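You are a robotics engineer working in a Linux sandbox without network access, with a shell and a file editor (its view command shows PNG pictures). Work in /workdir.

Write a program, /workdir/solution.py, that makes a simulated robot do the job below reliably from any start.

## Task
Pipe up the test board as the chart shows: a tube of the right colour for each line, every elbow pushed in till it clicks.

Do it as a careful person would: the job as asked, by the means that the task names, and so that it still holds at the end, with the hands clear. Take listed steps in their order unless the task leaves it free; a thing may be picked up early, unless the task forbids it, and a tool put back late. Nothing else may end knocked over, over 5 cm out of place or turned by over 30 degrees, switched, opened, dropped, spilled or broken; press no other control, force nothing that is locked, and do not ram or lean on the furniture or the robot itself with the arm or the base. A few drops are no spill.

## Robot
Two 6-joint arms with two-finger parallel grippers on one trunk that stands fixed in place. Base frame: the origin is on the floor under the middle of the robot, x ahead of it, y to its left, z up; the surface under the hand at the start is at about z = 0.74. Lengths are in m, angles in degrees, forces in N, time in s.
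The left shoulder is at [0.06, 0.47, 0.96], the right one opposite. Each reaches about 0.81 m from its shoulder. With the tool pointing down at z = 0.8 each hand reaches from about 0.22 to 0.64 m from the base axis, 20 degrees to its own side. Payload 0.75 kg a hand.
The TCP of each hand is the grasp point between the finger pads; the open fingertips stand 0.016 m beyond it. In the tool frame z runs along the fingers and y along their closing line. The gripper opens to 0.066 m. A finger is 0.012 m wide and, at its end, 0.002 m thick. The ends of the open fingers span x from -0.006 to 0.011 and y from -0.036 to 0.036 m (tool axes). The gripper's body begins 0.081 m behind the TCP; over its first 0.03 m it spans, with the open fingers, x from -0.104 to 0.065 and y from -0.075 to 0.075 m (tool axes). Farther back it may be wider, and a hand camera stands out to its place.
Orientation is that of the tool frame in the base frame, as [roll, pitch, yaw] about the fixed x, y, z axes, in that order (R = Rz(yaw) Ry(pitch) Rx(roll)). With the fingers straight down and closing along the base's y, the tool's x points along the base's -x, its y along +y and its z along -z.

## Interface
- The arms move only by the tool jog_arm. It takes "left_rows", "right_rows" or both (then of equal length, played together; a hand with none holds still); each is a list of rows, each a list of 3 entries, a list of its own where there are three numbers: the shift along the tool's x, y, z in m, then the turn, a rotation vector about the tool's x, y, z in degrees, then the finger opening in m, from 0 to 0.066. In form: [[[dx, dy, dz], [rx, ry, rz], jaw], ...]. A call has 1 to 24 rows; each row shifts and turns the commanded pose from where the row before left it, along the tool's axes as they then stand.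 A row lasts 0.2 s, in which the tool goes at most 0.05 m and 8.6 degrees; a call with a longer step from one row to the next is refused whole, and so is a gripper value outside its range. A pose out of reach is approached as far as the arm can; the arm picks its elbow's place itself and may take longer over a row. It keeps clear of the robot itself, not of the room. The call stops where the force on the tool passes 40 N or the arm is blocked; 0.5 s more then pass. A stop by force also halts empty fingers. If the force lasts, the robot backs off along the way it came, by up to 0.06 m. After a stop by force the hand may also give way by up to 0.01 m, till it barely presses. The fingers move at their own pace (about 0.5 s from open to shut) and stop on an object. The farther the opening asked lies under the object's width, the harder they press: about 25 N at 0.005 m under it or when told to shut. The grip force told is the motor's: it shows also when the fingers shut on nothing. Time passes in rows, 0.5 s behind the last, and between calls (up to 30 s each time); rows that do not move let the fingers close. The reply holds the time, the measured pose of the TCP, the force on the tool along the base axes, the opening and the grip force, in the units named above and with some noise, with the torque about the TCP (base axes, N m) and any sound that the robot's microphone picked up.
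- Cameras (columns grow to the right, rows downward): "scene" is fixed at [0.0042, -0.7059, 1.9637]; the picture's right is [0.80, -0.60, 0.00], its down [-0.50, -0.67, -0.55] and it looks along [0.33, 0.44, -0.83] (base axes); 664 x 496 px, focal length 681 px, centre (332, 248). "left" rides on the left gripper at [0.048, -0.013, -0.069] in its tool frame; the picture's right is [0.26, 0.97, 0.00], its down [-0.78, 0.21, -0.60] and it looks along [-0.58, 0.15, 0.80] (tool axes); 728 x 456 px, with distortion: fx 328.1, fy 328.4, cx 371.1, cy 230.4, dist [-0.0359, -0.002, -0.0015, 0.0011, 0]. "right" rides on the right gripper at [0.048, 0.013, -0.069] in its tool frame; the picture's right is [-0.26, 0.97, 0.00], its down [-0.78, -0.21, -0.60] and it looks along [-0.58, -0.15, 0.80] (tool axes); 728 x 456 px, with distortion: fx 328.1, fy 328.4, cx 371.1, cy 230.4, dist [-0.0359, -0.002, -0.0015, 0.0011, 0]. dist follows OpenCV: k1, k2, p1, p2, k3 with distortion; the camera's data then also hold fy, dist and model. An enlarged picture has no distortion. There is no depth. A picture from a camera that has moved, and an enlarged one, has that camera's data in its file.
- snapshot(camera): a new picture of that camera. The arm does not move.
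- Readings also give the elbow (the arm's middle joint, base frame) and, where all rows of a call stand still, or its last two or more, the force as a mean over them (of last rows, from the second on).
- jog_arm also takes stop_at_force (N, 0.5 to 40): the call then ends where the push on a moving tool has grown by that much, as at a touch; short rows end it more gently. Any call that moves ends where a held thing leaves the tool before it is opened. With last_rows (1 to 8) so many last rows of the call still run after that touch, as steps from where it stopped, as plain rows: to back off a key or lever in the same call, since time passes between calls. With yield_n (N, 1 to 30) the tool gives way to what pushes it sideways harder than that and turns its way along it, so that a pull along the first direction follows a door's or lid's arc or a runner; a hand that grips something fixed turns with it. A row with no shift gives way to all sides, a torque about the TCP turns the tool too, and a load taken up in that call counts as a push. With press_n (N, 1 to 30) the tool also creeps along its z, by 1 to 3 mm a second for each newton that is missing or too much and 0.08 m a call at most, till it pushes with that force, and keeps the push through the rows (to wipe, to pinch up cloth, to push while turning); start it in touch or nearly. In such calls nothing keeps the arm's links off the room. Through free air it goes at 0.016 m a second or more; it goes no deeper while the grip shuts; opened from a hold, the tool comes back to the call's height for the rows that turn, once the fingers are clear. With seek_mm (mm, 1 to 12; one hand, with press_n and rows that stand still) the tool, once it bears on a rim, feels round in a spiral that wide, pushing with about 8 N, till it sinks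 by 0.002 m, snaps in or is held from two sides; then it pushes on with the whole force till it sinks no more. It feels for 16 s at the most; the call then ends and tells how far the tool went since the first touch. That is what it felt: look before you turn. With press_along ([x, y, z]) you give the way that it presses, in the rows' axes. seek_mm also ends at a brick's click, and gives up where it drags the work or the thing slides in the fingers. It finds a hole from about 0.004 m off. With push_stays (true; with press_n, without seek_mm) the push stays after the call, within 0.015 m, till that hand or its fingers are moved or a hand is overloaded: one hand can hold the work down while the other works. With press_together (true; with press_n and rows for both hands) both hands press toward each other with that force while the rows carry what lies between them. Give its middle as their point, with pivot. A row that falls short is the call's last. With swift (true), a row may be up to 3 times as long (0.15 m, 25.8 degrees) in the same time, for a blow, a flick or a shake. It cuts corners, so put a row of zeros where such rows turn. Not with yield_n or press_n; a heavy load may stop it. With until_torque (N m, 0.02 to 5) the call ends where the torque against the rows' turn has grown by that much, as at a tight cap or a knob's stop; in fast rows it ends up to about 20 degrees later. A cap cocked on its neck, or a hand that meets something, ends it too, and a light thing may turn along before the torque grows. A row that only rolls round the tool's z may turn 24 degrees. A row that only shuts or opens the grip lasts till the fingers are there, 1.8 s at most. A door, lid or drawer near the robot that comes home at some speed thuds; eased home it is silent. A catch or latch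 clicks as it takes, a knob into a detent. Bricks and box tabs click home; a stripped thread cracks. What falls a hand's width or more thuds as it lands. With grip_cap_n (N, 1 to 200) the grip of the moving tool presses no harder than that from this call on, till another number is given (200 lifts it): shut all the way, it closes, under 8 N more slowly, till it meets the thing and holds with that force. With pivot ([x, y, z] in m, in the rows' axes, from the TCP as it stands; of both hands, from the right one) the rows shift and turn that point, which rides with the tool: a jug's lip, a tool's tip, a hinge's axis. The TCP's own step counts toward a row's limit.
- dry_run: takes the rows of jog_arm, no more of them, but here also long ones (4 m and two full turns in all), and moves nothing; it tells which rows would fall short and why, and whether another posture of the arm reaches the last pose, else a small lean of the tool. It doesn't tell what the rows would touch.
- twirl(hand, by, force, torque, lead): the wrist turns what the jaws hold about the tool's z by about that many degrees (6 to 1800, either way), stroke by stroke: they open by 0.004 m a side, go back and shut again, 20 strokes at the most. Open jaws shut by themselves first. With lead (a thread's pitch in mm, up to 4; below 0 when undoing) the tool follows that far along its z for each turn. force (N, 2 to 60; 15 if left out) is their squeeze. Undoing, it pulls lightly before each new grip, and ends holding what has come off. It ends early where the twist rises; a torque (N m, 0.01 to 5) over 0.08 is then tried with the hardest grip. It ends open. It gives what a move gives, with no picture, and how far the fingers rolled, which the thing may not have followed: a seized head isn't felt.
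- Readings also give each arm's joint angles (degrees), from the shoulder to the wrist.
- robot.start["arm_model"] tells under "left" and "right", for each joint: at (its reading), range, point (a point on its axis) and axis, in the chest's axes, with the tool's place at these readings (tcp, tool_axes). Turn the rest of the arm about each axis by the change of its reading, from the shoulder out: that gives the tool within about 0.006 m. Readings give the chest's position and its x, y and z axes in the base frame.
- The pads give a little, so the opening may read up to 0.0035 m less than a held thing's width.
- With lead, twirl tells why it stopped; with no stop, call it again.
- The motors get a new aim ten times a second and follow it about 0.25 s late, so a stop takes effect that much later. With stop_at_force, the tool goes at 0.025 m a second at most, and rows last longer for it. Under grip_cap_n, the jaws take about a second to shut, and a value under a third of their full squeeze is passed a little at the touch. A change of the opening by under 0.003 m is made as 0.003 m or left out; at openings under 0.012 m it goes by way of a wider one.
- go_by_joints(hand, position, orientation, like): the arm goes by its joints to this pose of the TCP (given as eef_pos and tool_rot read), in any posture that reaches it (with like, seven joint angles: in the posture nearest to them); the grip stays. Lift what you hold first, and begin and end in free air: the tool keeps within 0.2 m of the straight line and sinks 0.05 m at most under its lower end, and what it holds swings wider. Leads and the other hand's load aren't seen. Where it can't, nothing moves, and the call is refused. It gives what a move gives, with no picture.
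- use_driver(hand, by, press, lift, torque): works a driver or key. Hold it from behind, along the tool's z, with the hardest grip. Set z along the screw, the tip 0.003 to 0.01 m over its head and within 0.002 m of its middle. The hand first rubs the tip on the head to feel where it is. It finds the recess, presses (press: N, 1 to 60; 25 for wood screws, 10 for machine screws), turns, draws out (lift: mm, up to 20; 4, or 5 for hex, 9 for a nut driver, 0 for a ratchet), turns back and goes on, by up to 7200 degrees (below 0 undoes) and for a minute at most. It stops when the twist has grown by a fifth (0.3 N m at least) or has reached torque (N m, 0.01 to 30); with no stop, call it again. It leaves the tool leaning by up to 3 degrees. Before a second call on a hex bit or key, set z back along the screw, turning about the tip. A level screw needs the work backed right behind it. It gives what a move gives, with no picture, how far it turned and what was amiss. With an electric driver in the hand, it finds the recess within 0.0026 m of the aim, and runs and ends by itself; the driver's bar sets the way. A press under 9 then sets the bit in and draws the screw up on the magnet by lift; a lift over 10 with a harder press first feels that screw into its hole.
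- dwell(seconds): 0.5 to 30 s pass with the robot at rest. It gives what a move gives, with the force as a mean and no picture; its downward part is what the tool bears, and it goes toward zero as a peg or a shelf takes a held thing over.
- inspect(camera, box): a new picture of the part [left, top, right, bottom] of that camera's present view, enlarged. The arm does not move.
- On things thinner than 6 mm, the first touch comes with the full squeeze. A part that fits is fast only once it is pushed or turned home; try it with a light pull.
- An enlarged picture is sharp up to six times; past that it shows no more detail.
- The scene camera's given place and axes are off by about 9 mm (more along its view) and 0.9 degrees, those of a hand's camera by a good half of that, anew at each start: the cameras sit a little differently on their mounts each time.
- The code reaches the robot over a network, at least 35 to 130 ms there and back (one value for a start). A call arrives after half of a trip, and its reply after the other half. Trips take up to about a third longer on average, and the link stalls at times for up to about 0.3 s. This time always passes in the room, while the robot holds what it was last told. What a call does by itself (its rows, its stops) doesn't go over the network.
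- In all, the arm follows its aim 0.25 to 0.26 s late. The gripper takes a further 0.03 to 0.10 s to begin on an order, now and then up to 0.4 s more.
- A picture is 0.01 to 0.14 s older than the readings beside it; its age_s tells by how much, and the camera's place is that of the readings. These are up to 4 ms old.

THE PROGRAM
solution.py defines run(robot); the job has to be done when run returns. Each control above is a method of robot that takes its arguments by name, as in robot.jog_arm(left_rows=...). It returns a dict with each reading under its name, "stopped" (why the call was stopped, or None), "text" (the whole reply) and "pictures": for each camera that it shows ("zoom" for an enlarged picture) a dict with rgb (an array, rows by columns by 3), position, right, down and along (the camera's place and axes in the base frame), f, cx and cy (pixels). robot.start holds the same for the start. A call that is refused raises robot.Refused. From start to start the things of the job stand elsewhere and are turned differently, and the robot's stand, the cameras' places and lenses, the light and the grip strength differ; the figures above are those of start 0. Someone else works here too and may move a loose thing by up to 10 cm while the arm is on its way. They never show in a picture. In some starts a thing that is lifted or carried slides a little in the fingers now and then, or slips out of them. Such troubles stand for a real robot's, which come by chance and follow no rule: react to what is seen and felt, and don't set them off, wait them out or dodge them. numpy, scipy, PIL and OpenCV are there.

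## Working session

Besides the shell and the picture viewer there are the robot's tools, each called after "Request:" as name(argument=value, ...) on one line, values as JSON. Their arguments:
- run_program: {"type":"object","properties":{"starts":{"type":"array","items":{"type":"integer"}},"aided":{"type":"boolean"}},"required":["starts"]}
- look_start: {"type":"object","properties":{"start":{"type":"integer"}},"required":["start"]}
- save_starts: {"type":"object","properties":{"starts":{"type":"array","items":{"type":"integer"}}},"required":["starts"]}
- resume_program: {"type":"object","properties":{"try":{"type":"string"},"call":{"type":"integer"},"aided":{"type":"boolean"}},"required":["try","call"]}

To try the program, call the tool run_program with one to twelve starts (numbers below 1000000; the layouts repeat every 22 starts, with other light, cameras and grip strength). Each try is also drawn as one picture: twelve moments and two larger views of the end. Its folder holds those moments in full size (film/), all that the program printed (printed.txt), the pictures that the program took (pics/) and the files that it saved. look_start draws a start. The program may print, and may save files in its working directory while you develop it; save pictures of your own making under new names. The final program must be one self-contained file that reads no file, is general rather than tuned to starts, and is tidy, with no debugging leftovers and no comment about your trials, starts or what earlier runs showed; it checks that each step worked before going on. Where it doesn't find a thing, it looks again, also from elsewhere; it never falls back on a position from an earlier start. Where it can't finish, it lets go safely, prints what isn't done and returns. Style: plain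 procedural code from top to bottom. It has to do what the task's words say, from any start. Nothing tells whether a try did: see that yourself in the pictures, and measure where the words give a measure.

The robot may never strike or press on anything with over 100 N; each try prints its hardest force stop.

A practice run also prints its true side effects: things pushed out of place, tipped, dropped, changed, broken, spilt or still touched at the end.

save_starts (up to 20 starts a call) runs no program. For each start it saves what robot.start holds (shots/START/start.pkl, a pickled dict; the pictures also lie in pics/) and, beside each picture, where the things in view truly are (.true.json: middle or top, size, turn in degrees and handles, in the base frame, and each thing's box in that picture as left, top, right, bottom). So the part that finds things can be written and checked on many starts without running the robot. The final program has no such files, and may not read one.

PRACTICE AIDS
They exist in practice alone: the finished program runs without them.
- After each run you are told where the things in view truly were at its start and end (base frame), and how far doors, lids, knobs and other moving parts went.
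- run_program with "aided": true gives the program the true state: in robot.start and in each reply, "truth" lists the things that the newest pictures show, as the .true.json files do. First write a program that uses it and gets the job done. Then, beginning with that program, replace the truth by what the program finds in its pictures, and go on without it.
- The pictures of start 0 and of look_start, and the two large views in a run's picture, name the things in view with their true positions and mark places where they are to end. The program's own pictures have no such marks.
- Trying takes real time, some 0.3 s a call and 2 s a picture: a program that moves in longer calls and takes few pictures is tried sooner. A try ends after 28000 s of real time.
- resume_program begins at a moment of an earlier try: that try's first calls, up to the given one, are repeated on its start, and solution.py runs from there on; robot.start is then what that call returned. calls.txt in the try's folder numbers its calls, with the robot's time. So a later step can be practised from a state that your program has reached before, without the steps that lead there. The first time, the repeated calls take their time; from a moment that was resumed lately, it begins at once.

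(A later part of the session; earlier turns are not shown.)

```bash
cd /workdir && cat src/a_head.py src/b_move.py src/b_room.py
```

```text
"""Pipe up the pneumatic test board as its chart shows.

The hand cameras find the board, calibrate the arms on its ports and read the chart. Each tube is
then pinched off the table and passed between the hands till one holds an elbow by its body and the
other the far elbow by its stem. The first hand feels for the port's bore and pushes till it hears
the click, takes the second elbow over and seats it in the same way. Every step is checked by
picture, grip or sound; after a setback the work goes on from what the hands hold and the cameras see.

Lengths are in metres and angles in radians; a pose is a 4 x 4 matrix.
"""
import itertools
import time
from types import SimpleNamespace as Record

import cv2
import numpy as np
from scipy.spatial.transform import Rotation

cv2.setNumThreads(1)
DEG = np.pi / 180
HANDS = ("left", "right")
OTHER = {"left": "right", "right": "left"}
UP = np.array([0.0, 0.0, 1.0])
FLAT = np.array([1.0, 1.0, 0.0])
world = Record()  # all that the program knows; filled by begin()


class Setback(Exception):
    """A step did not work out; the caller makes things safe and tries again."""


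TROUBLES = Setback, ValueError, LookupError, cv2.error  # the others come of pictures that show nothing to go by


# ---------------------------------------------------------------- geometry

def unit(v):
    return v / np.maximum(np.linalg.norm(v, axis=-1, keepdims=True), 1e-12)


def length(v):
    return np.linalg.norm(v, axis=-1)


def turn(axis, angle):
    """Rotation matrices about the x, y or z axis (0, 1, 2)."""
    angle = np.asarray(angle, float)
    i, j = (axis + 1) % 3, (axis + 2) % 3
    rot = np.zeros(angle.shape + (3, 3))
    rot[..., axis, axis] = 1
    rot[..., i, i] = rot[..., j, j] = np.cos(angle)
    rot[..., j, i] = np.sin(angle)
    rot[..., i, j] = -rot[..., j, i]
    return rot


def frame(rot=np.eye(3), origin=(0, 0, 0)):
    rot, origin = np.asarray(rot, float), np.asarray(origin, float)
    pose = np.zeros(np.broadcast_shapes(rot.shape[:-2], origin.shape[:-1]) + (4, 4))
    pose[..., :3, :3], pose[..., :3, 3], pose[..., 3, 3] = rot, origin, 1
    return pose


def inverse(pose):
    rot = np.swapaxes(pose[..., :3, :3], -1, -2)
    return frame(rot, -(rot @ pose[..., :3, 3:])[..., 0])


def place(pose, points):
    """Points given in the frame(s) `pose`, in the outer frame."""
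    points = np.asarray(points, float)
    if points.ndim == 1:
        return pose[..., :3, :3] @ points + pose[..., :3, 3]
    return points @ np.swapaxes(pose[..., :3, :3], -1, -2) + pose[..., None, :3, 3]


def shifted(pose, shift):
    return frame(pose[..., :3, :3], pose[..., :3, 3] + shift)


def nudge(v):
    """The frame(s) of a rotation vector v[:3] and a shift v[3:6]."""
    rot = Rotation.from_rotvec(v[..., :3].reshape(-1, 3)).as_matrix()
    return frame(rot.reshape(v.shape[:-1] + (3, 3)), v[..., 3:6])


def rotvec(rot):
    return Rotation.from_matrix(rot).as_rotvec()


def nudge_between(a, b):
    """The six numbers of the nudge that takes the frame(s) a to b."""
    step = inverse(a) @ b
    return np.concatenate([rotvec(step[..., :3, :3]), step[..., :3, 3]], axis=-1)


def misfit(a, b):
    """Distance and angle between two poses."""
    return length(a[:3, 3] - b[:3, 3]), length(rotvec(a[:3, :3].T @ b[:3, :3]))


def angle_between(a, b):
    return np.arccos(np.clip(np.sum(unit(a) * unit(b), axis=-1), -1, 1))


def lattice(middle, half, step):
    return middle + np.stack(np.meshgrid(*[np.arange(-h, h + step / 2, step) for h in half], indexing="ij"), axis=-1)


def improve(x, errors, slack, stiffness):
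    """One robust Gauss-Newton step for the unknowns x, which `stiffness` ties to zero; and their cost before it."""
    probes = 0.0002 * np.eye(len(stiffness) + 1, len(stiffness), -1)
    error = errors(x[..., None, :] + probes)
    error, slope = error[..., 0, :], (error[..., 1:, :] - error[..., :1, :]) / 0.0002
    weighted = slope / (1 + (error[..., None, :] / slack) ** 2)
    step = np.linalg.solve(weighted @ np.swapaxes(slope, -1, -2) + np.diag(stiffness),
                           weighted @ error[..., None] + (stiffness * x)[..., None])[..., 0]
    return x - step, np.log1p((error / slack) ** 2).sum(axis=-1) + x ** 2 @ stiffness / slack ** 2


# ---------------------------------------------------------------- arm kinematics

SIDE = {"left": -1, "right": 1}
UPPER_ARM = np.array([0.05955, 0.0, 0.3])
FOREARM, WRIST_TO_TCP = 0.3, 0.1997
JOINT_LOW = np.array([-170, -30, 20, -168, 14, -170]) * DEG
JOINT_HIGH = np.array([170, 66, 152, 168, 121, 170]) * DEG


def arm_chain(hand, q):
    """The arm's middle joint, its wrist and the tool's pose at joint angles q."""
    side = SIDE[hand]
    base = turn(2, side * q[..., 0])
    fore = base @ turn(1, q[..., 1] + q[..., 2])
    rot = fore @ turn(2, side * q[..., 3]) @ turn(1, q[..., 4]) @ turn(2, side * q[..., 5])
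    middle = world.shoulder[hand] + base @ turn(1, q[..., 1]) @ UPPER_ARM
    wrist = middle + FOREARM * fore[..., 2]
    return middle, wrist, frame(rot, wrist + WRIST_TO_TCP * rot[..., 2])


def forward(hand, q):
    return arm_chain(hand, q)[2]


def solve_joints(hand, pose):
    """Joint angles for the tool pose(s), and the margin to the nearest joint limit."""
    side, upper = SIDE[hand], length(UPPER_ARM)
    kink = np.arctan2(UPPER_ARM[0], UPPER_ARM[2])
    wrist = pose[..., :3, 3] - WRIST_TO_TCP * pose[..., :3, 2] - world.shoulder[hand]
    cosine = (length(wrist) ** 2 - upper ** 2 - FOREARM ** 2) / (2 * upper * FOREARM)
    bend = np.arccos(np.clip(cosine, -1, 1))
    swing = np.arctan2(wrist[..., 1], wrist[..., 0])
    lean = (np.arctan2(length(wrist[..., :2]), wrist[..., 2])
            - np.arctan2(FOREARM * np.sin(bend), upper + FOREARM * np.cos(bend)))
    rest = np.swapaxes(turn(2, swing) @ turn(1, lean + bend), -1, -2) @ pose[..., :3, :3]
    q = np.stack([side * swing, lean - kink, bend + kink,
                  side * np.arctan2(rest[..., 1, 2], rest[..., 0, 2]),
                  np.arccos(np.clip(rest[..., 2, 2], -1, 1)),
                  side * np.arctan2(rest[..., 2, 1], -rest[..., 2, 0])], axis=-1)
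    return q, np.where(cosine > 1, -1.0, joint_margin(hand, q))


def joint_margin(hand, q):
    read = q - world.offset[hand]
    return np.minimum(read - JOINT_LOW, JOINT_HIGH - read).min(axis=-1)


def joints_for_reading(hand, near, pose):
    """The joint readings near `near` that go with the finer reading of the tool's pose."""
    poses = forward(hand, near + np.vstack([np.zeros(6), 1e-5 * np.eye(6)]))
    poses = np.concatenate([poses, pose[None]])
    gaps = np.hstack([(poses[1:, :3, 3] - poses[0, :3, 3]) / 1e-4,
                      rotvec(poses[1:, :3, :3] @ poses[0, :3, :3].T) / (0.04 * DEG)])
    slope = gaps[:6].T / 1e-5
    return near + np.linalg.solve(slope.T @ slope + np.eye(6) / (0.1 * DEG) ** 2, slope.T @ gaps[6])


def tool_pose(point, tilt, heading, roll):
    """The tool at `point`, tilted from straight down toward `heading`, rolled about itself."""
    return frame(turn(2, heading) @ turn(1, np.pi - np.asarray(tilt)) @ turn(2, roll), point)


# ---------------------------------------------------------------- moving

JAW_OPEN = 0.066
STICTION = np.array([0.15, 0.05, 0.36, 0.2, 0.2, 0.23]) * DEG  # half of each joint's dead band
DRAG = np.array([0, 1.42, 0.22, 0, 0, 0]) * DEG  # what a metre of lever adds to that
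SAG = np.array([0, 2.1, 1.35, 2.5, 1.2, 0]) * DEG  # how far each joint gives way for a metre of lever


def read_pose(reply, hand):
    rot = Rotation.from_euler("xyz", reply[hand + "_tool_rot"], degrees=True).as_matrix()
    return frame(rot, reply[hand + "_eef_pos"])


def listen(reply):
    """Keep in mind that an elbow was heard to click home or to pop out."""
    world.heard |= {sound for sound in ("snap", "pop") if sound in str(reply.get("heard"))}
    return reply


def take_readings(reply):
    world.reply, world.still = listen(reply), False
    for hand in HANDS:
        near = np.delete(reply[hand + "_joint angles"], 2) * DEG
        world.read[hand] = joints_for_reading(hand, near, read_pose(reply, hand))
    return reply


def joints(hand):
    return world.read[hand] + world.offset[hand]


def tool(hand):
    """Where the tool truly is."""
    return forward(hand, joints(hand))


def opening(hand):
    return world.reply[hand + "_opening"]


def slopes(hand, q, point=(0, 0, 0)):
    """How a point of the tool moves with each joint."""
    spots = place(forward(hand, q + 1e-5 * np.eye(7, 6, -1)), point)
    return (spots[1:] - spots[0]) / 1e-5


def sag(hand, q):
    """How far each joint's command has to lead for the arm's weight alone."""
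    return SAG * slopes(hand, q)[:, 2]


def stiction(hand, q):
    """How much farther each joint's command has to lead before the joint moves."""
    return STICTION + DRAG * np.abs(slopes(hand, q)[:, 2])


def rows_through(hand, path):
    """Rows that take a hand's command along joint angles; what rounding drops from a row goes into the next."""
    pose, rows = forward(hand, world.command[hand]), []
    for target in forward(hand, path):
        step = nudge_between(pose, target)
        shift, twist = step[3:].round(4), (step[:3] / DEG).round(1)
        rows.append([shift.tolist(), twist.tolist(), world.jaw[hand]])
        pose = pose @ nudge(np.append(twist * DEG, shift))
    world.command[hand] = solve_joints(hand, pose)[0]
    return rows


def postures_at(path, marks, places):
    """The joint angles at places on a path whose postures lie at `marks`."""
    return np.stack([np.interp(places, marks, column) for column in path.T], axis=1)


def rows_needed(hand, path, stride):
    """What share of a row each step of a fine path takes."""
    poses = forward(hand, path)
    steps = nudge_between(poses[:-1], poses[1:])
    return np.maximum.reduce([length(steps[:, 3:]) / stride, length(steps[:, :3]) / (7.5 * DEG),
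                              np.abs(np.diff(path, axis=0)).max(axis=1) / (12 * DEG)])


def send(paths, stride=0.04, rest=0):
    """Play paths of commanded joint angles, one for each hand that is to move; the hands keep in step."""
    paths = {hand: postures_at(np.vstack([world.command[hand], path]), np.linspace(0, 1, len(path) + 1), np.linspace(0, 1, 24 * len(path) + 1))
             for hand, path in paths.items()}
    marks = np.append(0, np.cumsum(np.max([rows_needed(hand, path, stride) for hand, path in paths.items()], axis=0) + 1e-9))
    count = int(marks[-1] * 1.05) + 1
    speed = np.concatenate([[0.5], np.ones(count - 1), [0.5]]) if count > 1 else np.ones(1)
    places = marks[-1] * np.append(np.cumsum(speed) / speed.sum(), np.ones(rest))
    for first in range(0, len(places), 24):
        jog({hand: rows_through(hand, postures_at(path, marks, places[first:first + 24])) for hand, path in paths.items()})


def jog(rows, **options):
    """Play rows; if they are cut short, give the arms a known command again."""
    try:
        reply = take_readings(world.robot.jog_arm(**{hand + "_rows": rows[hand] for hand in rows}, **options))
        trouble = reply["stopped"] or next((key for key in reply if "out of reach" in key), None)
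    except world.robot.Refused as refusal:
        trouble = str(refusal)
    if trouble:
        world.command, world.adrift = dict(world.read), set(HANDS)
        restart_commands()
        raise Setback(trouble)


def restart_commands():
    """Rows only tell steps, so send each arm whose command is in doubt to the pose that it has."""
    for hand in sorted(world.adrift):
        command = world.read[hand] + sag(hand, world.read[hand])
        pose = forward(hand, command)
        try:
            reply = world.robot.go_by_joints(hand=hand, position=pose[:3, 3].tolist(), like=world.reply[hand + "_joint angles"],
                                             orientation=Rotation.from_matrix(pose[:3, :3]).as_euler("xyz", degrees=True).tolist())
        except world.robot.Refused:
            note("REFUSED", hand)
            continue
        world.command[hand] = command
        if not take_readings(reply)["stopped"]:
            world.adrift.discard(hand)


def commands_for(hand, path):
    """Commands that bring the joints along `path` in spite of their weight and friction.

    A short correction had better fall short than overshoot."""
    least, path = 0.8 if len(path) < 4 else 1, np.vstack([joints(hand), path])
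    lead = world.command[hand] - world.read[hand] - sag(hand, path[0])
    commands = []
    for before, after in zip(path[:-1], path[1:]):
        step, band = after - before, stiction(hand, after)
        wanted = np.sign(step) * np.where(np.abs(step) > 2 * DEG, band, np.clip(np.sign(step) * lead, least * band, band + 0.45 * DEG))
        lead = lead + np.minimum(np.abs(step) / (0.1 * DEG), 1) * (wanted - lead)
        commands.append(after - world.offset[hand] + sag(hand, after) + lead)
    return np.array(commands)


def follow(paths, **options):
    """Move along paths of true joint angles."""
    send({hand: commands_for(hand, path) for hand, path in paths.items()}, **options)


def straight(hand, target, start=None):
    """Joint angles along the straight way to a tool pose, or None where it cannot be gone."""
    start = tool(hand) if start is None else start
    distance, angle = misfit(start, target)
    share = np.linspace(0, 1, int(max(distance / 0.02, angle / (8 * DEG))) + 2)[:, None]
    rot = Rotation.from_rotvec(share * rotvec(start[:3, :3].T @ target[:3, :3])).as_matrix()
    poses = frame(start[:3, :3] @ rot, start[:3, 3] + share * (target[:3, 3] - start[:3, 3]))
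    q, margin = solve_joints(hand, poses)
    if margin[1:].min() < min(margin[0], 0) - 3 * DEG or np.abs(np.diff(q, axis=0)).max() > 45 * DEG:
        return None
    return q[1:]


def glide(hand, target, **options):
    path = straight(hand, target)
    if path is None:
        raise Setback("a pose is out of reach")
    follow({hand: path}, **options)


def draw_back(hand, shift):
    """Shift a hand as far along a way as its arm allows."""
    for share in (1, 0.6, 0.3):
        path = straight(hand, shifted(tool(hand), share * shift))
        if path is not None:
            return follow({hand: path}, stride=0.02)


def settle(hand, target, tolerance=0.0008, tries=5):
    """Bring the fingertips to a pose in free air, correcting by the readings."""
    for _ in range(tries):
        distance, angle = misfit(tool(hand), target)
        if distance < tolerance and angle < 1.5 * DEG:
            break
        glide(hand, target, stride=0.015)
    return misfit(tool(hand), target)[0]


def set_jaw(hand, width):
    world.jaw[hand] = float(width)
    jog({hand: [[[0, 0, 0], [0, 0, 0], float(width)]] * 2})


# ---------------------------------------------------------------- keeping clear

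TABLE_Z, PORT_HEIGHT = 0.74, 0.033
TIP = 0.016  # from the tool's point to the fingertips
# What is screwed to the table, in mm from the board: x from and to, y from and to, height.
FIXTURES = np.array([
    (-155, 170, -128, 98, 10), (-143, 163, -120, 92, 30),  # the board and its blocks
    (-27, 13, 43, 83, 42), (130, 158, -105, 12, 45), (4, 18, -114, -100, 37),  # gauge, cylinder, start button
    (-372, -180, 106, 137, 18), (-372, -180, -166, -134, 18), (194, 340, 106, 137, 18), (194, 340, -166, -134, 18),  # racks
    (-800, -440, 92, 140, 135), (-800, -460, -15, 35, 40), (-800, -440, -114, -60, 50)]) / 1000


def hand_balls(hand, jaw):
    """Balls (x, y, z, radius) in the tool's frame that fill the gripper; the fingers come first."""
    balls = []
    for z in (14.6, 11, 6, 0, -8, -18, -31, -46, -64):
        half, radius = min(6 + 0.3 * (16 - z), 25), min(1 + 0.22 * (16 - z), 15)
        balls += [(x, side * (jaw * 500 + radius), z, radius) for side in (-1, 1)
                  for x in np.linspace(radius - half, half - radius, int(0.7 * half / radius) + 1 + (z < 0))]
    balls += [(x, y, -95, 19) for x in (-6, 14) for y in (-61, -30, 0, 30, 61)]
    balls += [(53, 13 * SIDE[hand], -79, 16), (-87, -8, -116, 30), (-87, 8, -116, 30), (-48, 0, -122, 22),
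              (0, 0, -125, 30), (0, 0, -160, 40), (0, 0, -200, 40)]
    return np.array(balls) / 1000


FINGER_BALLS = int((hand_balls("left", 0)[:, 2] > -0.07).sum())


def arm_balls(hand, q, jaw=None):
    """Middles and radii of the balls that fill a hand and its forearm."""
    middle, wrist, pose = arm_chain(hand, q)
    balls = hand_balls(hand, opening(hand) if jaw is None else jaw)
    forearm = wrist[..., None, :] + np.linspace(0.15, 1, 6)[:, None] * (middle - wrist)[..., None, :]
    return np.concatenate([place(pose, balls[:, :3]), forearm], axis=-2), np.append(balls[:, 3], [0.04] * 6)


def ball_gaps(first, second):
    """The least gap between two sets of balls."""
    a, b = np.float32(first[0] - [0.45, 0, 0.9]), np.float32(second[0] - [0.45, 0, 0.9])
    squares = (a * a).sum(-1)[..., None] + (b * b).sum(-1)[..., None, :] - 2 * a @ np.swapaxes(b, -1, -2)
    return (np.sqrt(np.maximum(squares, 0)) - np.float32(first[1][:, None] + second[1])).min(axis=(-2, -1))


def box_distance(points, low, high):
    return length(np.maximum(np.maximum(np.asarray(low) - points, points - high), 0))


def room_distance(points):
    """How far points are from the table and from all that is fixed on it."""
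    flat = points.reshape(-1, 3)
    x, y, z = np.float32(place(inverse(world.board), flat) + PORT_HEIGHT * UP).T
    distance = np.minimum(z, box_distance(place(inverse(world.chart), flat), *world.chart_box))
    for left, right, front, back, top in np.float32(FIXTURES):
        distance = np.minimum(distance, np.sqrt((x - np.clip(x, left, right)) ** 2 + (y - np.clip(y, front, back)) ** 2
                                                + np.maximum(z - top, 0) ** 2))
    return distance.reshape(points.shape[:-1])


def floor_under(balls, margin):
    """The height of the highest fixed thing under each ball, or within a margin of it."""
    spots = place(inverse(world.board), balls[0])[..., None, :2]
    near = box_distance(spots, FIXTURES[:, [0, 2]], FIXTURES[:, [1, 3]]) < balls[1][:, None] + margin
    return TABLE_Z + (near * FIXTURES[:, 4]).max(axis=-1)


def stand_distance(points):
    """How far points are from the space that the robot keeps free round its own stand."""
    columns = [np.hypot(np.maximum(length((points - shoulder)[..., :2]) - 0.13, 0), np.maximum(points[..., 2] - 1.0, 0))
               for shoulder in world.shoulder.values()]
    return np.minimum.reduce(columns + [box_distance(points, (-1, -1, 0), (0.15, 1, TABLE_Z)) - 0.1,
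                                        box_distance(points, (-1, -0.35, 0), (-0.05, 0.35, 2))])


def room_gaps(balls):
    return (np.minimum(room_distance(balls[0]), stand_distance(balls[0])) - balls[1]).min(axis=-1)


def gaps_at(postures, jaws={}):
    """The least gap of the arms to the room and to one another; an arm not named stays as it is."""
    balls = {hand: arm_balls(hand, postures.get(hand, joints(hand)), jaws.get(hand)) for hand in HANDS}
    gaps = ball_gaps(balls["left"], balls["right"])
    for hand in postures:
        gaps = np.minimum(gaps, room_gaps(balls[hand]))
    return gaps


def reach_with_wrist(hand, points, wrists):
    """Joint angles that bring the tool to points with the wrist's three angles given."""
    upper, kink = length(UPPER_ARM), np.arctan2(UPPER_ARM[0], UPPER_ARM[2])
    fore = FOREARM * UP + WRIST_TO_TCP * (turn(2, SIDE[hand] * wrists[..., 0]) @ turn(1, wrists[..., 1]))[..., 2]
    span, crook = length(fore[..., ::2]), np.arctan2(fore[..., 0], fore[..., 2])
    x, y, z = np.moveaxis(points - world.shoulder[hand], -1, 0)
    out = np.sqrt(np.maximum(x * x + y * y - fore[..., 1] ** 2, 1e-6))
    bend = np.arccos(np.clip((out * out + z * z - upper ** 2 - span ** 2) / (2 * upper * span), -1, 1))
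    lean = np.arctan2(out, z) - np.arctan2(span * np.sin(bend), upper + span * np.cos(bend))
    swing = np.arctan2(y, x) - np.arctan2(fore[..., 1], out)
    return np.concatenate([np.stack([SIDE[hand] * swing, lean - kink, bend + kink - crook], axis=-1), wrists], axis=-1)


def leg(starts, ends):
    """Paths on which the tools go straight while the wrists turn evenly."""
    spans = {hand: [np.append(forward(hand, q)[:3, 3], q[3:]) for q in (starts[hand], ends[hand])] for hand in ends}
    count = max(length(b[:3] - a[:3]) / 0.015 + np.abs(b[3:] - a[3:]).max() / (7 * DEG) for a, b in spans.values())
    lines = {hand: np.linspace(a, b, int(count) + 2) for hand, (a, b) in spans.items()}
    return {hand: reach_with_wrist(hand, line[:, :3], line[:, 3:]) for hand, line in lines.items()}


def plan_route(goals, room=0.015):
    """Paths to goal postures that keep clear of everything and spare the tube, by way of a third posture if need be."""
    starts = {hand: joints(hand) for hand in goals}

    def slack(paths):
        margin = np.min([joint_margin(hand, path) for hand, path in paths.items()], axis=0)
        return np.array([gaps_at(paths) - room, load_slack(paths), 0.1 * margin])

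    first, last = (slack({hand: q[None] for hand, q in postures.items()}) for postures in (starts, goals))

    def shortfall(paths, low_start, low_end):
        values = slack(paths)
        steps = np.arange(values.shape[1])
        least = np.minimum(np.minimum(low_start + 0.002 * steps, low_end + 0.002 * steps[::-1]) - 0.002, 0)
        gaps, load, limits = (least - values).max(axis=1)
        return load if max(gaps, limits) <= 0 else np.inf

    direct = leg(starts, goals)
    strain = shortfall(direct, first, last)
    best, least_strain = (direct, strain) if strain < 0.02 else (None, 0.02)
    for attempt in range(250):
        if least_strain <= 0.00008 * attempt:
            break
        stray, share = min(0.2 + attempt / 60, 1.5), world.dice.choice([0, 1, world.dice.uniform(), world.dice.uniform()])
        together = world.dice.normal([0, 0, 0.05], 0.07, 3)
        via = {}
        for hand, path in direct.items():
            q = path[int(share * (len(path) - 1))]
            via[hand] = reach_with_wrist(hand, forward(hand, q)[:3, 3] + stray * (together + world.dice.normal(0, 0.04, 3)),
                                         q[3:] + stray * world.dice.normal(0, 0.6, 3))
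        if shortfall({hand: q[None] for hand, q in via.items()}, 0.002, 0.002) < least_strain:
            there, on = leg(starts, via), leg(via, goals)
            strain = shortfall(there, first, 0)
            if strain < least_strain and (strain := max(strain, shortfall(on, 0, last))) < least_strain:
                best, least_strain = {hand: np.vstack([there[hand], on[hand][1:]]) for hand in goals}, strain
    return best


TUBE_LENGTH = 0.268  # from the middle of one elbow to the other's
OUTLET = np.array([0.028, 0, 0])  # in an elbow's frame, where its tube can begin to bend
SPAN, TAUT = 0.187, 0.204  # how far two such outlets may be apart: at ease, and at the most


def outlet(hand, q):
    """Where the long part of the tube leaves a hand."""
    return place(forward(hand, q), world.grip[hand].outlet)


def load_slack(postures, hands=None):
    """How far the tube in the hands is from being pulled taut, dragged or wound round one of `hands`."""
    both = {hand: postures.get(hand, joints(hand)) for hand in HANDS}
    ends = [outlet(hand, both[hand]) for hand in holders()]
    slack = np.ones(np.broadcast_shapes(*[q.shape[:-1] for q in both.values()]))
    if not ends:
        return slack
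    hangs = len(ends) == 1 and world.anchor is None
    if len(ends) == 1:
        ends.append(ends[0] + world.hanging if hangs else world.anchor)
    share, chord = np.linspace(0, 1, 24), ends[1] - ends[0]
    tube = ends[0][..., None, :] + share[:, None] * chord[..., None, :], 0.004 + 0.015 * share * hangs
    carried = any(world.grip[hand] for hand in hands or postures)
    for hand in hands or (HANDS if carried else postures):
        slack = np.minimum(slack, ball_gaps(tube, arm_balls(hand, both[hand])) - (0 if world.grip[hand] else 0.008))
    if not carried:
        return slack
    for hand, way in zip(holders(), (1, -1)):
        ahead = np.sum(way * unit(chord) * forward(hand, both[hand])[..., :3, 2], axis=-1)
        slack = np.minimum(slack, 0.05 * (ahead + (0.3 if world.grip[hand].kind == "stem" else 0.65)))
    span = world.span - sum(world.grip[hand].spent for hand in holders())
    return np.minimum(slack, room_gaps(tube) - 0.04 if hangs else 2 * (span - length(chord)))


def lenience():
    """How much less slack will do, after mishaps."""
    return 0.005 * min(world.mishaps, 3)


def go(goals, **options):
    """Move the arms to goal postures; False if no way was found."""
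    restart_commands()
    paths = plan_route(goals)
    if paths:
        follow({hand: path[1:] for hand, path in paths.items()}, **options)
    return bool(paths)


def travel(hand, target, **options):
    q, margin = solve_joints(hand, target)
    if margin < -2 * DEG or not go({hand: q}, **options):
        raise Setback(f"the {hand} arm finds no free way")


def posture_cost(hand, poses):
    """Joint angles for tool poses and how awkward they are; infinite where out of reach."""
    q, margin = solve_joints(hand, poses)
    return q, np.where(margin > 3 * DEG, np.exp(-np.abs(margin) / (8 * DEG)), np.inf)


def best_postures(poses, costs, room=0.02, fixed={}):
    """Numbers and joint angles of the tool poses at which all is clear, the cheapest first."""
    postures = {}
    for hand in poses:
        postures[hand], awkward = posture_cost(hand, poses[hand])
        costs = costs + awkward + 0.15 * length(postures[hand] - joints(hand))
    order = np.argsort(costs)[:min(np.isfinite(costs).sum(), 1000)]
    for first in range(0, len(order), 100):
        batch = {hand: q[order[first:first + 100]] for hand, q in postures.items()}
        both = {**{hand: q[None] for hand, q in fixed.items()}, **batch}
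        clear = [room_gaps(arm_balls(hand, q)) > room for hand, q in batch.items()]
        clear += [ball_gaps(*[arm_balls(hand, both.get(hand, joints(hand))) for hand in HANDS]) > room, load_slack(both) > 0.002 - lenience()]
        for n in np.nonzero(np.all(clear, axis=0))[0]:
            yield order[first + n], {**fixed, **{hand: q[n] for hand, q in batch.items()}}


def go_to_first(choices, purpose, **options):
    """Go to the first of the postures to which there is a way, and return its number.

    A move without a purpose is one that can be done without."""
    for number, goals in itertools.islice(choices, 8):
        if go(goals, **options):
            return number
    if purpose:
        raise Setback("no way was found to " + purpose)
```

```bash
cd /workdir && cat src/g_take.py
```

```text
# ---------------------------------------------------------------- taking an elbow in the air

WIDTH = {"body": 0.013, "stem": 0.006, "tube": 0.004}
GRIPPED = {"body": np.zeros(3), "stem": np.array([0, 0, 0.028])}  # where the fingers close, in an elbow's frame
CORE = np.array([(0, 0, z) for z in (-4, 5, 13, 19, 24, 29)] + [(9, 0, 0), (16, 0, 0)]) / 1000
HANGING = 0.2  # how far under one outlet the tube's other elbow hangs
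LEAD = np.outer([0.02, 0.03, 0.042, 0.056], [1, 0, 0]), np.array([0.006, 0.009, 0.013, 0.018])  # where its tube may run
AROUND = np.vstack([np.zeros(3), np.eye(3), -np.eye(3)])


def pause(seconds):
    take_readings(world.robot.dwell(seconds=seconds))


def body_grasps(leans):
    """Tool poses, in an elbow's frame, that hold its body and leave the stem on the camera's side."""
    rot = turn(1, leans) @ turn(2, np.where(leans > 0, np.pi, 0))
    return frame(rot, -0.007 * rot[..., 2])


def stem_option():
    """The grip on an elbow's stem: its name, tool poses in the elbow's frame, and how much less good each one is."""
    slants, bearings, rolls = (v.ravel() * DEG for v in np.meshgrid([20, 40, 60, 75], np.arange(0, 360, 30), [180, 0]))
    rot = turn(2, bearings) @ turn(1, np.pi + slants) @ turn(2, rolls)
    return ("stem", frame(rot, GRIPPED["stem"] - (0.013 - 0.003 * np.sin(slants))[:, None] * rot[..., 2]),
            np.abs(slants - 40 * DEG) + (slants > 70 * DEG) + 0.6 * (rolls == 0) + 3 * np.maximum(0, -rot[:, 0, 2]))


def backed_off(pose, distance):
    return shifted(pose, -np.asarray(distance)[..., None] * pose[..., :3, 2])


def hand_at(hand, poses, jaw):
    balls = hand_balls(hand, jaw)
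    return place(poses, balls[:, :3]), balls[:, 3]


def clash_costs(taker, poses, jaw):
    """How close the hand, at these poses and on its way in, comes to the other hand as it is now."""
    other = hand_at(OTHER[taker], tool(OTHER[taker]), opening(OTHER[taker]))
    near, far = (ball_gaps(hand_at(taker, backed_off(poses, back), jaw), other) for back in (0, 0.05))
    bodies = ball_gaps(*[[part[..., FINGER_BALLS:, :], radii[FINGER_BALLS:]] for part, radii in (hand_at(taker, poses, jaw), other)])
    return np.where((near > 0.0025) & (np.minimum(far, bodies) > 0.012), 150 * np.maximum(0, 0.008 - near), np.inf)


def view_postures(hand, points, distance, eyes_before=(), dip=15, fixed={}):
    """Postures from which a camera sees points, about `dip` degrees below it and from a new side."""
    draw, grip, middle = world.dice.uniform, world.grip[hand], points.mean(axis=0)
    poses = aim_camera(hand, middle, distance * draw(0.85, 1.15, 5000), draw(10, 105, 5000) * DEG,
                       outward(hand, middle) + draw(-100, 100, 5000) * DEG, draw(-np.pi, np.pi, 5000),
                       draw(0.25, 0.45, (5000, 1)), draw(-0.65, 0.65, (5000, 1)) if grip else 0)
    poses = poses[np.isfinite(posture_cost(hand, poses)[1])]
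    eyes = (poses @ world.mount[hand])[:, :3, 3]
    own = hand_balls(hand, opening(hand))[:FINGER_BALLS]
    if grip:
        own = np.vstack([own, np.column_stack([place(grip.elbow, CORE), np.full(len(CORE), 0.007)]),
                         np.column_stack([place(grip.elbow, LEAD[0]), LEAD[1]])])
    q, shown = fixed.get(OTHER[hand], joints(OTHER[hand])), world.grip[OTHER[hand]]
    hidden = (is_hidden(eyes, points, (place(poses, own[:, :3]), own[:, 3] + 0.002))
              | is_hidden(eyes, points, arm_balls(OTHER[hand], q)))
    if shown and shown.kind != "tube":
        hidden |= is_hidden(eyes, points, (place(forward(OTHER[hand], q) @ shown.elbow, LEAD[0]), LEAD[1]))
    costs = 3 * (np.arcsin(unit(eyes - middle)[:, 2]) - dip * DEG) ** 2 + 4 * hidden.mean(axis=1)
    for eye_before in eyes_before:
        costs += 3 * np.maximum(0, np.abs(unit(middle - eyes) @ unit(middle - eye_before)) - 0.65)
    return best_postures({hand: poses}, costs + restlessness(len(costs)), 0.025, fixed)


def look_at(hand, points, distance, eyes_before=(), dip=15):
    go_to_first(view_postures(hand, points, distance, eyes_before, dip), "look at the elbow")


def restlessness(count):
    """Chance costs that grow with each mishap, so that a step is not tried the same way again."""
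    return world.dice.uniform(0, 0.05 + min(world.mishaps, 3), count)


def eye(hand):
    return camera_at(hand, joints(hand))[:3, 3]


def thickness(views, colour, points):
    """For each view, how deep the points lie within what has that colour."""
    depths = []
    for view in views:
        pixels = project(view, points)
        depth = sample(depth_in(has_colour(view, colour)), pixels) * pixel_size(view, points)
        depths.append(np.where(in_picture(view, pixels), depth, -0.01))
    return np.array(depths)


def elbow_votes(view, points):
    """For each point: 1 if the view shows something as thick as an elbow there, -1 if not, 0 if it cannot tell."""
    pixels, scale = project(view, points), pixel_size(view, points)
    inside = depth_in(has_colour(view, world.colour))
    size = 2 * int(0.01 / max(np.median(scale), 0.0002)) + 1
    depth, widest = (sample(image, pixels) * scale for image in (inside, cv2.dilate(inside, np.ones((size, size)))))
    votes = np.clip((depth - 0.003) / 0.002, -1, 1)
    dark = sample(softened(view).max(axis=-1), pixels) < 55
    return np.where((votes < 0) & dark, -0.3, votes) * (in_picture(view, pixels) & (scale > 0) & ((widest < 0.011) | (votes < 0)))


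def search_space(middle, reach):
    """Points within reach of `middle` at which a free elbow of the tube in work can be."""
    points = lattice(middle, (reach,) * 3, 0.004).reshape(-1, 3)
    points = points[length(points - middle) < reach]
    possible = room_distance(points) > 0.004
    for port in world.filled:
        possible &= length(points - seat_of(port) + BULK[2] * UP) > 0.017
    for hand in holders():
        possible &= length(points - outlet(hand, joints(hand))) < TUBE_LENGTH - 0.015
        if world.grip[hand].kind != "tube":
            possible &= length(points - place(held_elbow(hand), BULK)) > 0.024
    return points[possible]


def wait_till_still(hand, colour, point):
    """Wait till a hanging elbow has stopped swinging."""
    for _ in range(6):
        views = []
        for _ in range(3):
            views.append(close_up(hand, point, 0.06) or snapshot(hand))
            time.sleep(0.15)
        scale = pixel_size(views[0], point)
        depths = [depth_in(has_colour(view, colour)) * scale for view in views]
        thick = (depths[0] > 0.002) & (depths[0] < 0.007)
        swing = max(np.percentile(np.abs(depth - depths[0])[thick], 85) for depth in depths[1:]) if thick.any() else 0
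        note("swing", swing)
        if swing < 0.001:
            return
        pause(np.clip(swing * 2000, 3, 15))


def find_elbow(hand, middle, reach, dip=15):
    """The pose of the elbow that is within `reach` of `middle`, and points of the tube near it."""
    points, colour = search_space(middle, reach), world.colour
    if not len(points):
        raise Setback("there is no room for the elbow where it should be")
    score, views, details, spot = -0.5 * (length(points - middle) / reach) ** 2, [], [], middle
    set_jaw(hand, JAW_OPEN)
    for count in range(9):
        sure = count > 1 and score.max() > 1.1
        look_at(hand, spot + (0.02 if sure else min(reach, 0.05)) * AROUND, 0.18 if sure or reach < 0.03 else 0.28,
                [view.pose[:3, 3] for view in views[-2:]], dip)
        if not views:
            wait_till_still(hand, colour, middle)
        views.append(snapshot(hand))
        details.append(views[-1])
        score += elbow_votes(views[-1], points)
        spot = points[(score > score.max() - 0.5) & (length(points - points[score.argmax()]) < 0.018)].mean(axis=0)
        note("spot", spot - middle, score.max())
        if score.max() < 1.1:
            continue
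        details[-1] = close_up(hand, spot, 0.04) or views[-1]
        shown = [view for view in details if thickness([view], colour, spot[None]).min() > 0.001][-3:]
        if len(shown) == 3:
            elbow, share = sharpen_elbow(shown, colour, match_elbow(shown, colour, any_way_round(spot)))
            note("hanging", 0, share, elbow[:3, 3], "stem", elbow[:3, 2], "arm", elbow[:3, 0], views=shown, elbow=elbow)
            if share > 0.76 - 0.04 * min(count, 6):
                around = lattice(spot + [0, 0, 0.02], (0.06, 0.06, 0.07), 0.0025).reshape(-1, 3)
                around = around[length(around - place(elbow, BULK)) > 0.022]
                return elbow, around[thickness(views[-3:], colour, around).min(axis=0) > 0]
            score[length(points - spot) < 0.025] -= 1.5 * (share < 0.3)
    note("LOST", views=views, elbow=frame(origin=middle))
    raise Setback("the elbow was not found")


def arrange(taker, shown, elbows, show_costs, grasps, grasp_costs, jaw, upward=3):
    """Choose among poses of the holding hand, each with the elbow's pose, and among grasps for the other; or None."""
    holder = OTHER[taker]
    held, held_cost = posture_cost(holder, shown)
    held_cost = show_costs + np.where(show_costs < 0, 0, held_cost + 0.15 * length(held - joints(holder)))
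    usable = np.nonzero(np.isfinite(held_cost))[0]
    usable = usable[(load_slack({holder: held[usable]}, [holder]) > -lenience()) | (show_costs[usable] < 0)]
    poses = elbows[usable, None] @ grasps
    (at, at_cost), (before, before_cost) = posture_cost(taker, poses), posture_cost(taker, backed_off(poses, 0.05))
    cost = grasp_costs + restlessness(len(grasps)) + at_cost + before_cost + upward * np.maximum(0, poses[..., 2, 2]) + held_cost[usable, None]
    order = np.argsort(cost, axis=None)[:min(np.isfinite(cost).sum(), 3000)]
    for first in range(0, len(order), 100):
        m, g = np.unravel_index(order[first:first + 100], cost.shape)
        near, far = ({holder: held[usable[m]], taker: q[m, g]} for q in (at, before))
        bodies = [(middles[:, FINGER_BALLS:], radii[FINGER_BALLS:]) for middles, radii in (arm_balls(hand, near[hand]) for hand in HANDS)]
        free = ((gaps_at(near, {taker: jaw}) > 0.0025) & (gaps_at(far, {taker: jaw}) > 0.012) & (ball_gaps(*bodies) > 0.012)
                & (np.minimum(*[room_gaps(balls) for balls in bodies]) > 0.04) & (load_slack(far, [taker]) > -lenience()))
        if free.any():
            n = free.argmax()
            note("arranged", usable[m[n]], g[n], cost[m[n], g[n]], "taker z", poses[m[n], g[n], :3, 2], "holder z", shown[usable[m[n]], :3, 2])
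            return usable[m[n]], grasps[g[n]]


def meeting_points(count, low=False):
    """Places over the board where both hands can work on an elbow; low ones for a hanging end."""
    if world.anchor is not None:
        return world.anchor + world.dice.uniform([-0.13, -0.13, 0.07], [0.06, 0.13, 0.18], (count, 3))
    return world.dice.uniform([0.34, -0.09, 1.07], [0.47, 0.09, 1.17], (count, 3)) - 0.18 * low * UP


def tube_costs(hand, grasps, jaw, seen, source):
    """How much the tube is in each grasp's way, given points on it and where it comes from, in the elbow's frame."""
    seen, chord = seen[::len(seen) // 150 + 1], np.linspace(0, source, 16)
    chord = chord[length(chord) > 0.07]
    tube = np.vstack([seen, chord, source]), np.concatenate([np.zeros(len(seen)), np.full(len(chord), 0.02), [0]])
    gaps = np.min([ball_gaps(hand_at(hand, backed_off(grasps, back), jaw), tube) for back in (0, 0.015, 0.03, 0.05)], axis=0)
    return 300 * np.maximum(0, 0.007 - gaps)


def refit(views, expected):
    """The pose of an elbow that is about as expected, and the share of its outline that fits."""
    views = [view for view in views if view]
    if not views:
        return expected, 0
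    fit = sharpen_elbow(views, world.colour, expected, expected)
    if fit[1] < 0.8:
        guesses = expected @ nudge(world.dice.normal(0, [0.15] * 3 + [0.003] * 3, (30, 6)))
        match = match_elbow(views, world.colour, guesses, expected, (60, 3e5))
        fit = max(fit, sharpen_elbow(views, world.colour, match, expected), key=lambda fit: fit[1])
    note("refit", fit[1], "shift", (inverse(expected) @ fit[0])[:3, 3] * 1000, "turn", rotvec(expected[:3, :3].T @ fit[0][:3, :3]) / DEG, views=views, elbow=fit[0])
    return fit


def squared_up(kind, elbow):
    """An elbow's pose in the tool's frame once the closing fingers have turned and centred it."""
    closing = np.eye(3)[1]
    across = elbow[:3, 1] * np.sign(elbow[1, 1]) if kind == "body" else unit(closing - elbow[1, 2] * elbow[:3, 2])
    rot = Rotation.from_rotvec(unit(np.cross(across, closing)) * angle_between(across, closing)).as_matrix() @ elbow[:3, :3]
    return frame(rot, place(elbow, GRIPPED[kind]) * [1, 0, 1] - rot @ GRIPPED[kind])


def held_elbow(hand):
    return tool(hand) @ world.grip[hand].elbow


def hold(hand, kind, elbow):
    world.grip[hand] = Record(kind=kind, elbow=elbow, outlet=place(elbow, OUTLET), way=elbow[:3, 0], spent=0)


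def holders():
    return [hand for hand in HANDS if world.grip[hand]]


def let_go(hand):
    """Open a hand and draw it back along its fingers."""
    if world.grip[hand]:
        world.grip[hand], world.hanging = None, -HANGING * UP
    set_jaw(hand, min(opening(hand) + 0.014, JAW_OPEN))
    draw_back(hand, -0.05 * tool(hand)[:3, 2])


def check_grips():
    for hand in holders():
        if opening(hand) < WIDTH[world.grip[hand].kind] - 0.0032:
            if holders() == [hand]:
                world.strayed.add(world.colour)
            let_go(hand)
            raise Setback(f"the tube slipped out of the {hand} hand")


def views_of_held(holder):
    return [close_up(hand, place(held_elbow(holder), [0, 0, 0.012]), 0.03) for hand in HANDS]


def see_held(holder, views):
    """Measure anew how the elbow sits in a hand; it may have swung round between the fingers."""
    check_grips()
    grip = world.grip[holder]
    expected = squared_up(grip.kind, grip.elbow)
    elbow, share = refit(views, tool(holder) @ expected)
    if share < 0.72 and any(views):
        pivot, shown = place(expected, GRIPPED[grip.kind]), [view for view in views if view]
        swings, spins = (v.ravel() * DEG for v in np.meshgrid(np.arange(-90, 91, 15), np.arange(0, 360, 45 if grip.kind == "stem" else 360)))
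        guesses = tool(holder) @ frame(turn(1, swings), pivot) @ shifted(expected, -pivot) @ frame(turn(2, spins))
        swung, swung_share = sharpen_elbow(shown, world.colour, match_elbow(shown, world.colour, guesses))
        note("swung", swung_share, misfit(swung, elbow)[1] / DEG, views=shown, elbow=swung)
        if swung_share > max(share + 0.12, 0.6):
            elbow, share = swung, swung_share
    if share < (0.5 - 0.05 * world.mishaps if grip.kind == "stem" else 0.3):
        raise Setback("the elbow is not in the fingers as it should be")
    hold(holder, grip.kind, inverse(tool(holder)) @ elbow)


def close_on(taker, elbow, grasp, kind):
    """Go in from where the hand waits, look once more, and close on the elbow."""
    waiting, spot = tool(taker), place(elbow, GRIPPED[kind])
    glide(taker, backed_off(elbow @ grasp, 0.013), stride=0.015)
    seen, share = refit([close_up(taker, place(elbow, [0, 0, 0.012]), 0.035)], elbow)
    shift, sight = place(seen, GRIPPED[kind]) - spot, unit(spot - eye(taker))
    note("last", share, "along", shift @ sight * 1000, "across", length(np.cross(shift, sight)) * 1000, kind)
    shift -= 0.6 * sight * (shift @ sight)
    if share < 0.4 or length(shift) > 0.008:
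        glide(taker, waiting, stride=0.015)
        raise Setback("the elbow is not where it was")
    elbow = shifted(elbow, shift)
    glide(taker, elbow @ grasp, stride=0.008)
    settle(taker, elbow @ grasp, 0.0013, 3)
    note("settled", misfit(tool(taker), elbow @ grasp)[0])
    expected = squared_up(kind, inverse(tool(taker)) @ elbow)
    set_jaw(taker, 0)
    note("opening", opening(taker))
    if not -0.0028 < opening(taker) - WIDTH[kind] < 0.0012:
        let_go(taker)
        raise Setback("the fingers missed the elbow")
    hold(taker, kind, expected)


def take_standing(hand, elbow, tube):
    """Take an elbow that stands in a hole by its body, given points on its tube."""
    grasps, jaw = body_grasps(np.array([-50, -40, -30, -20, -10, 10, 20, 30, 40, 50]) * DEG), WIDTH["body"] + 0.014
    grasps = np.concatenate([grasps, grasps @ frame(turn(2, np.pi))])
    poses = elbow @ grasps
    q, costs = posture_cost(hand, poses)
    costs += (posture_cost(hand, backed_off(poses, 0.05))[1] + 300 * np.maximum(0, 0.008 - room_gaps(arm_balls(hand, q, jaw)))
              + (np.arange(20) >= 10) + 2 * np.abs(grasps[:, 0, 2] - 0.4) + restlessness(20))
    if len(tube):
        costs += 300 * np.maximum(0, 0.003 - ball_gaps(hand_at(hand, poses, jaw), (tube, np.zeros(len(tube)))))
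    set_jaw(hand, jaw)
    choice = go_to_first(best_postures({hand: backed_off(poses, 0.05)}, costs), "the standing elbow")
    close_on(hand, elbow, grasps[choice], "body")


def free_end(holder, hangs):
    """The middle and the reach of the space in which a free end of the held tube must be."""
    grip = world.grip[holder]
    if hangs:
        return outlet(holder, joints(holder)) + world.hanging, 0.17
    return place(tool(holder), 0.35 * grip.stub + 0.65 * grip.outlet) - 0.012 * UP, grip.spent + 0.025


def take_free_end(taker, options, hangs):
    """Take the elbow that hangs from the other hand, or else the one that sticks out of it.

    Each option is a kind of grip with its grasps and their costs; the first that can be done is used."""
    holder = OTHER[taker]
    limp = hangs or world.grip[holder].spent > 0.065
    for _ in range(4):
        check_grips()
        elbow, tube = find_elbow(taker, *free_end(holder, hangs))
        now, source = tool(holder), outlet(holder, joints(holder))
        swivel, lean = turn(2, world.dice.uniform(-np.pi, np.pi, 4000)), world.dice.normal(0, [0.4, 0.4, 0], (4000, 3))
        spots = meeting_points(4000, hangs) - (limp and not hangs) * 0.05 * UP
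        lean *= 0.4 if limp and not hangs else 1
        swivel[0], lean[0], spots[0] = np.eye(3), 0, elbow[:3, 3]
        turned = swivel @ Rotation.from_rotvec(lean).as_matrix()
        carried = swivel if limp else turned
        shown = frame(turned @ now[:3, :3], spots - carried @ (elbow[:3, 3] - now[:3, 3]))
        elbows = frame(carried @ elbow[:3, :3], spots)
        if hangs:
            world.hanging = elbow[:3, 3] - source
        for kind, grasps, costs in options:
            jaw = WIDTH[kind] + 0.022
            costs = (costs + tube_costs(taker, grasps, jaw, place(inverse(elbow), tube), place(inverse(elbow), source))
                     + clash_costs(taker, elbow @ grasps, jaw))
            plan = arrange(taker, shown, elbows, np.append(-1.5, length(lean[1:])), grasps, costs, jaw, 0.5 if hangs else 3)
            if plan:
                break
        else:
            raise Setback("no way to take the elbow was found")
        choice, grasp = plan
        if choice == 0:
            set_jaw(taker, jaw)
            travel(taker, backed_off(elbow @ grasp, 0.05))
            return close_on(taker, elbow, grasp, kind)
        make_room(taker)
        travel(holder, shown[choice], stride=0.02)
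        if hangs:
            world.hanging = elbows[choice, :3, 3] - outlet(holder, joints(holder))
    raise Setback("the elbow does not hang as needed")


def take_over(taker, kind, grasps, costs):
    """Take the elbow out of the other hand."""
    holder, jaw = OTHER[taker], WIDTH[kind] + 0.018
    set_jaw(taker, jaw)
    look_at(taker, place(held_elbow(holder), CORE), 0.17, [eye(holder)])
    see_held(holder, views_of_held(holder))
    elbows = frame(Rotation.random(6000, random_state=world.dice).as_matrix(), meeting_points(6000))
    shown = elbows @ inverse(world.grip[holder].elbow)
    toward = -UP if world.anchor is None else unit(world.anchor - elbows[:, :3, 3])
    costs = costs + clash_costs(taker, held_elbow(holder) @ grasps, jaw)
    plan = arrange(taker, shown, elbows, 1 - np.sum(elbows[:, :3, 0] * toward, axis=1), grasps, costs, jaw)
    if not plan:
        raise Setback("no way to pass the elbow on was found")
    choice, grasp = plan
    waiting = backed_off(elbows[choice] @ grasp, 0.05)
    if not go({holder: solve_joints(holder, shown[choice])[0], taker: solve_joints(taker, waiting)[0]}, stride=0.03):
        make_room(taker)
        travel(holder, shown[choice], stride=0.03)
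        travel(taker, waiting)
    see_held(holder, views_of_held(holder))
    close_on(taker, held_elbow(holder), grasp, kind)
    let_go(holder)
```

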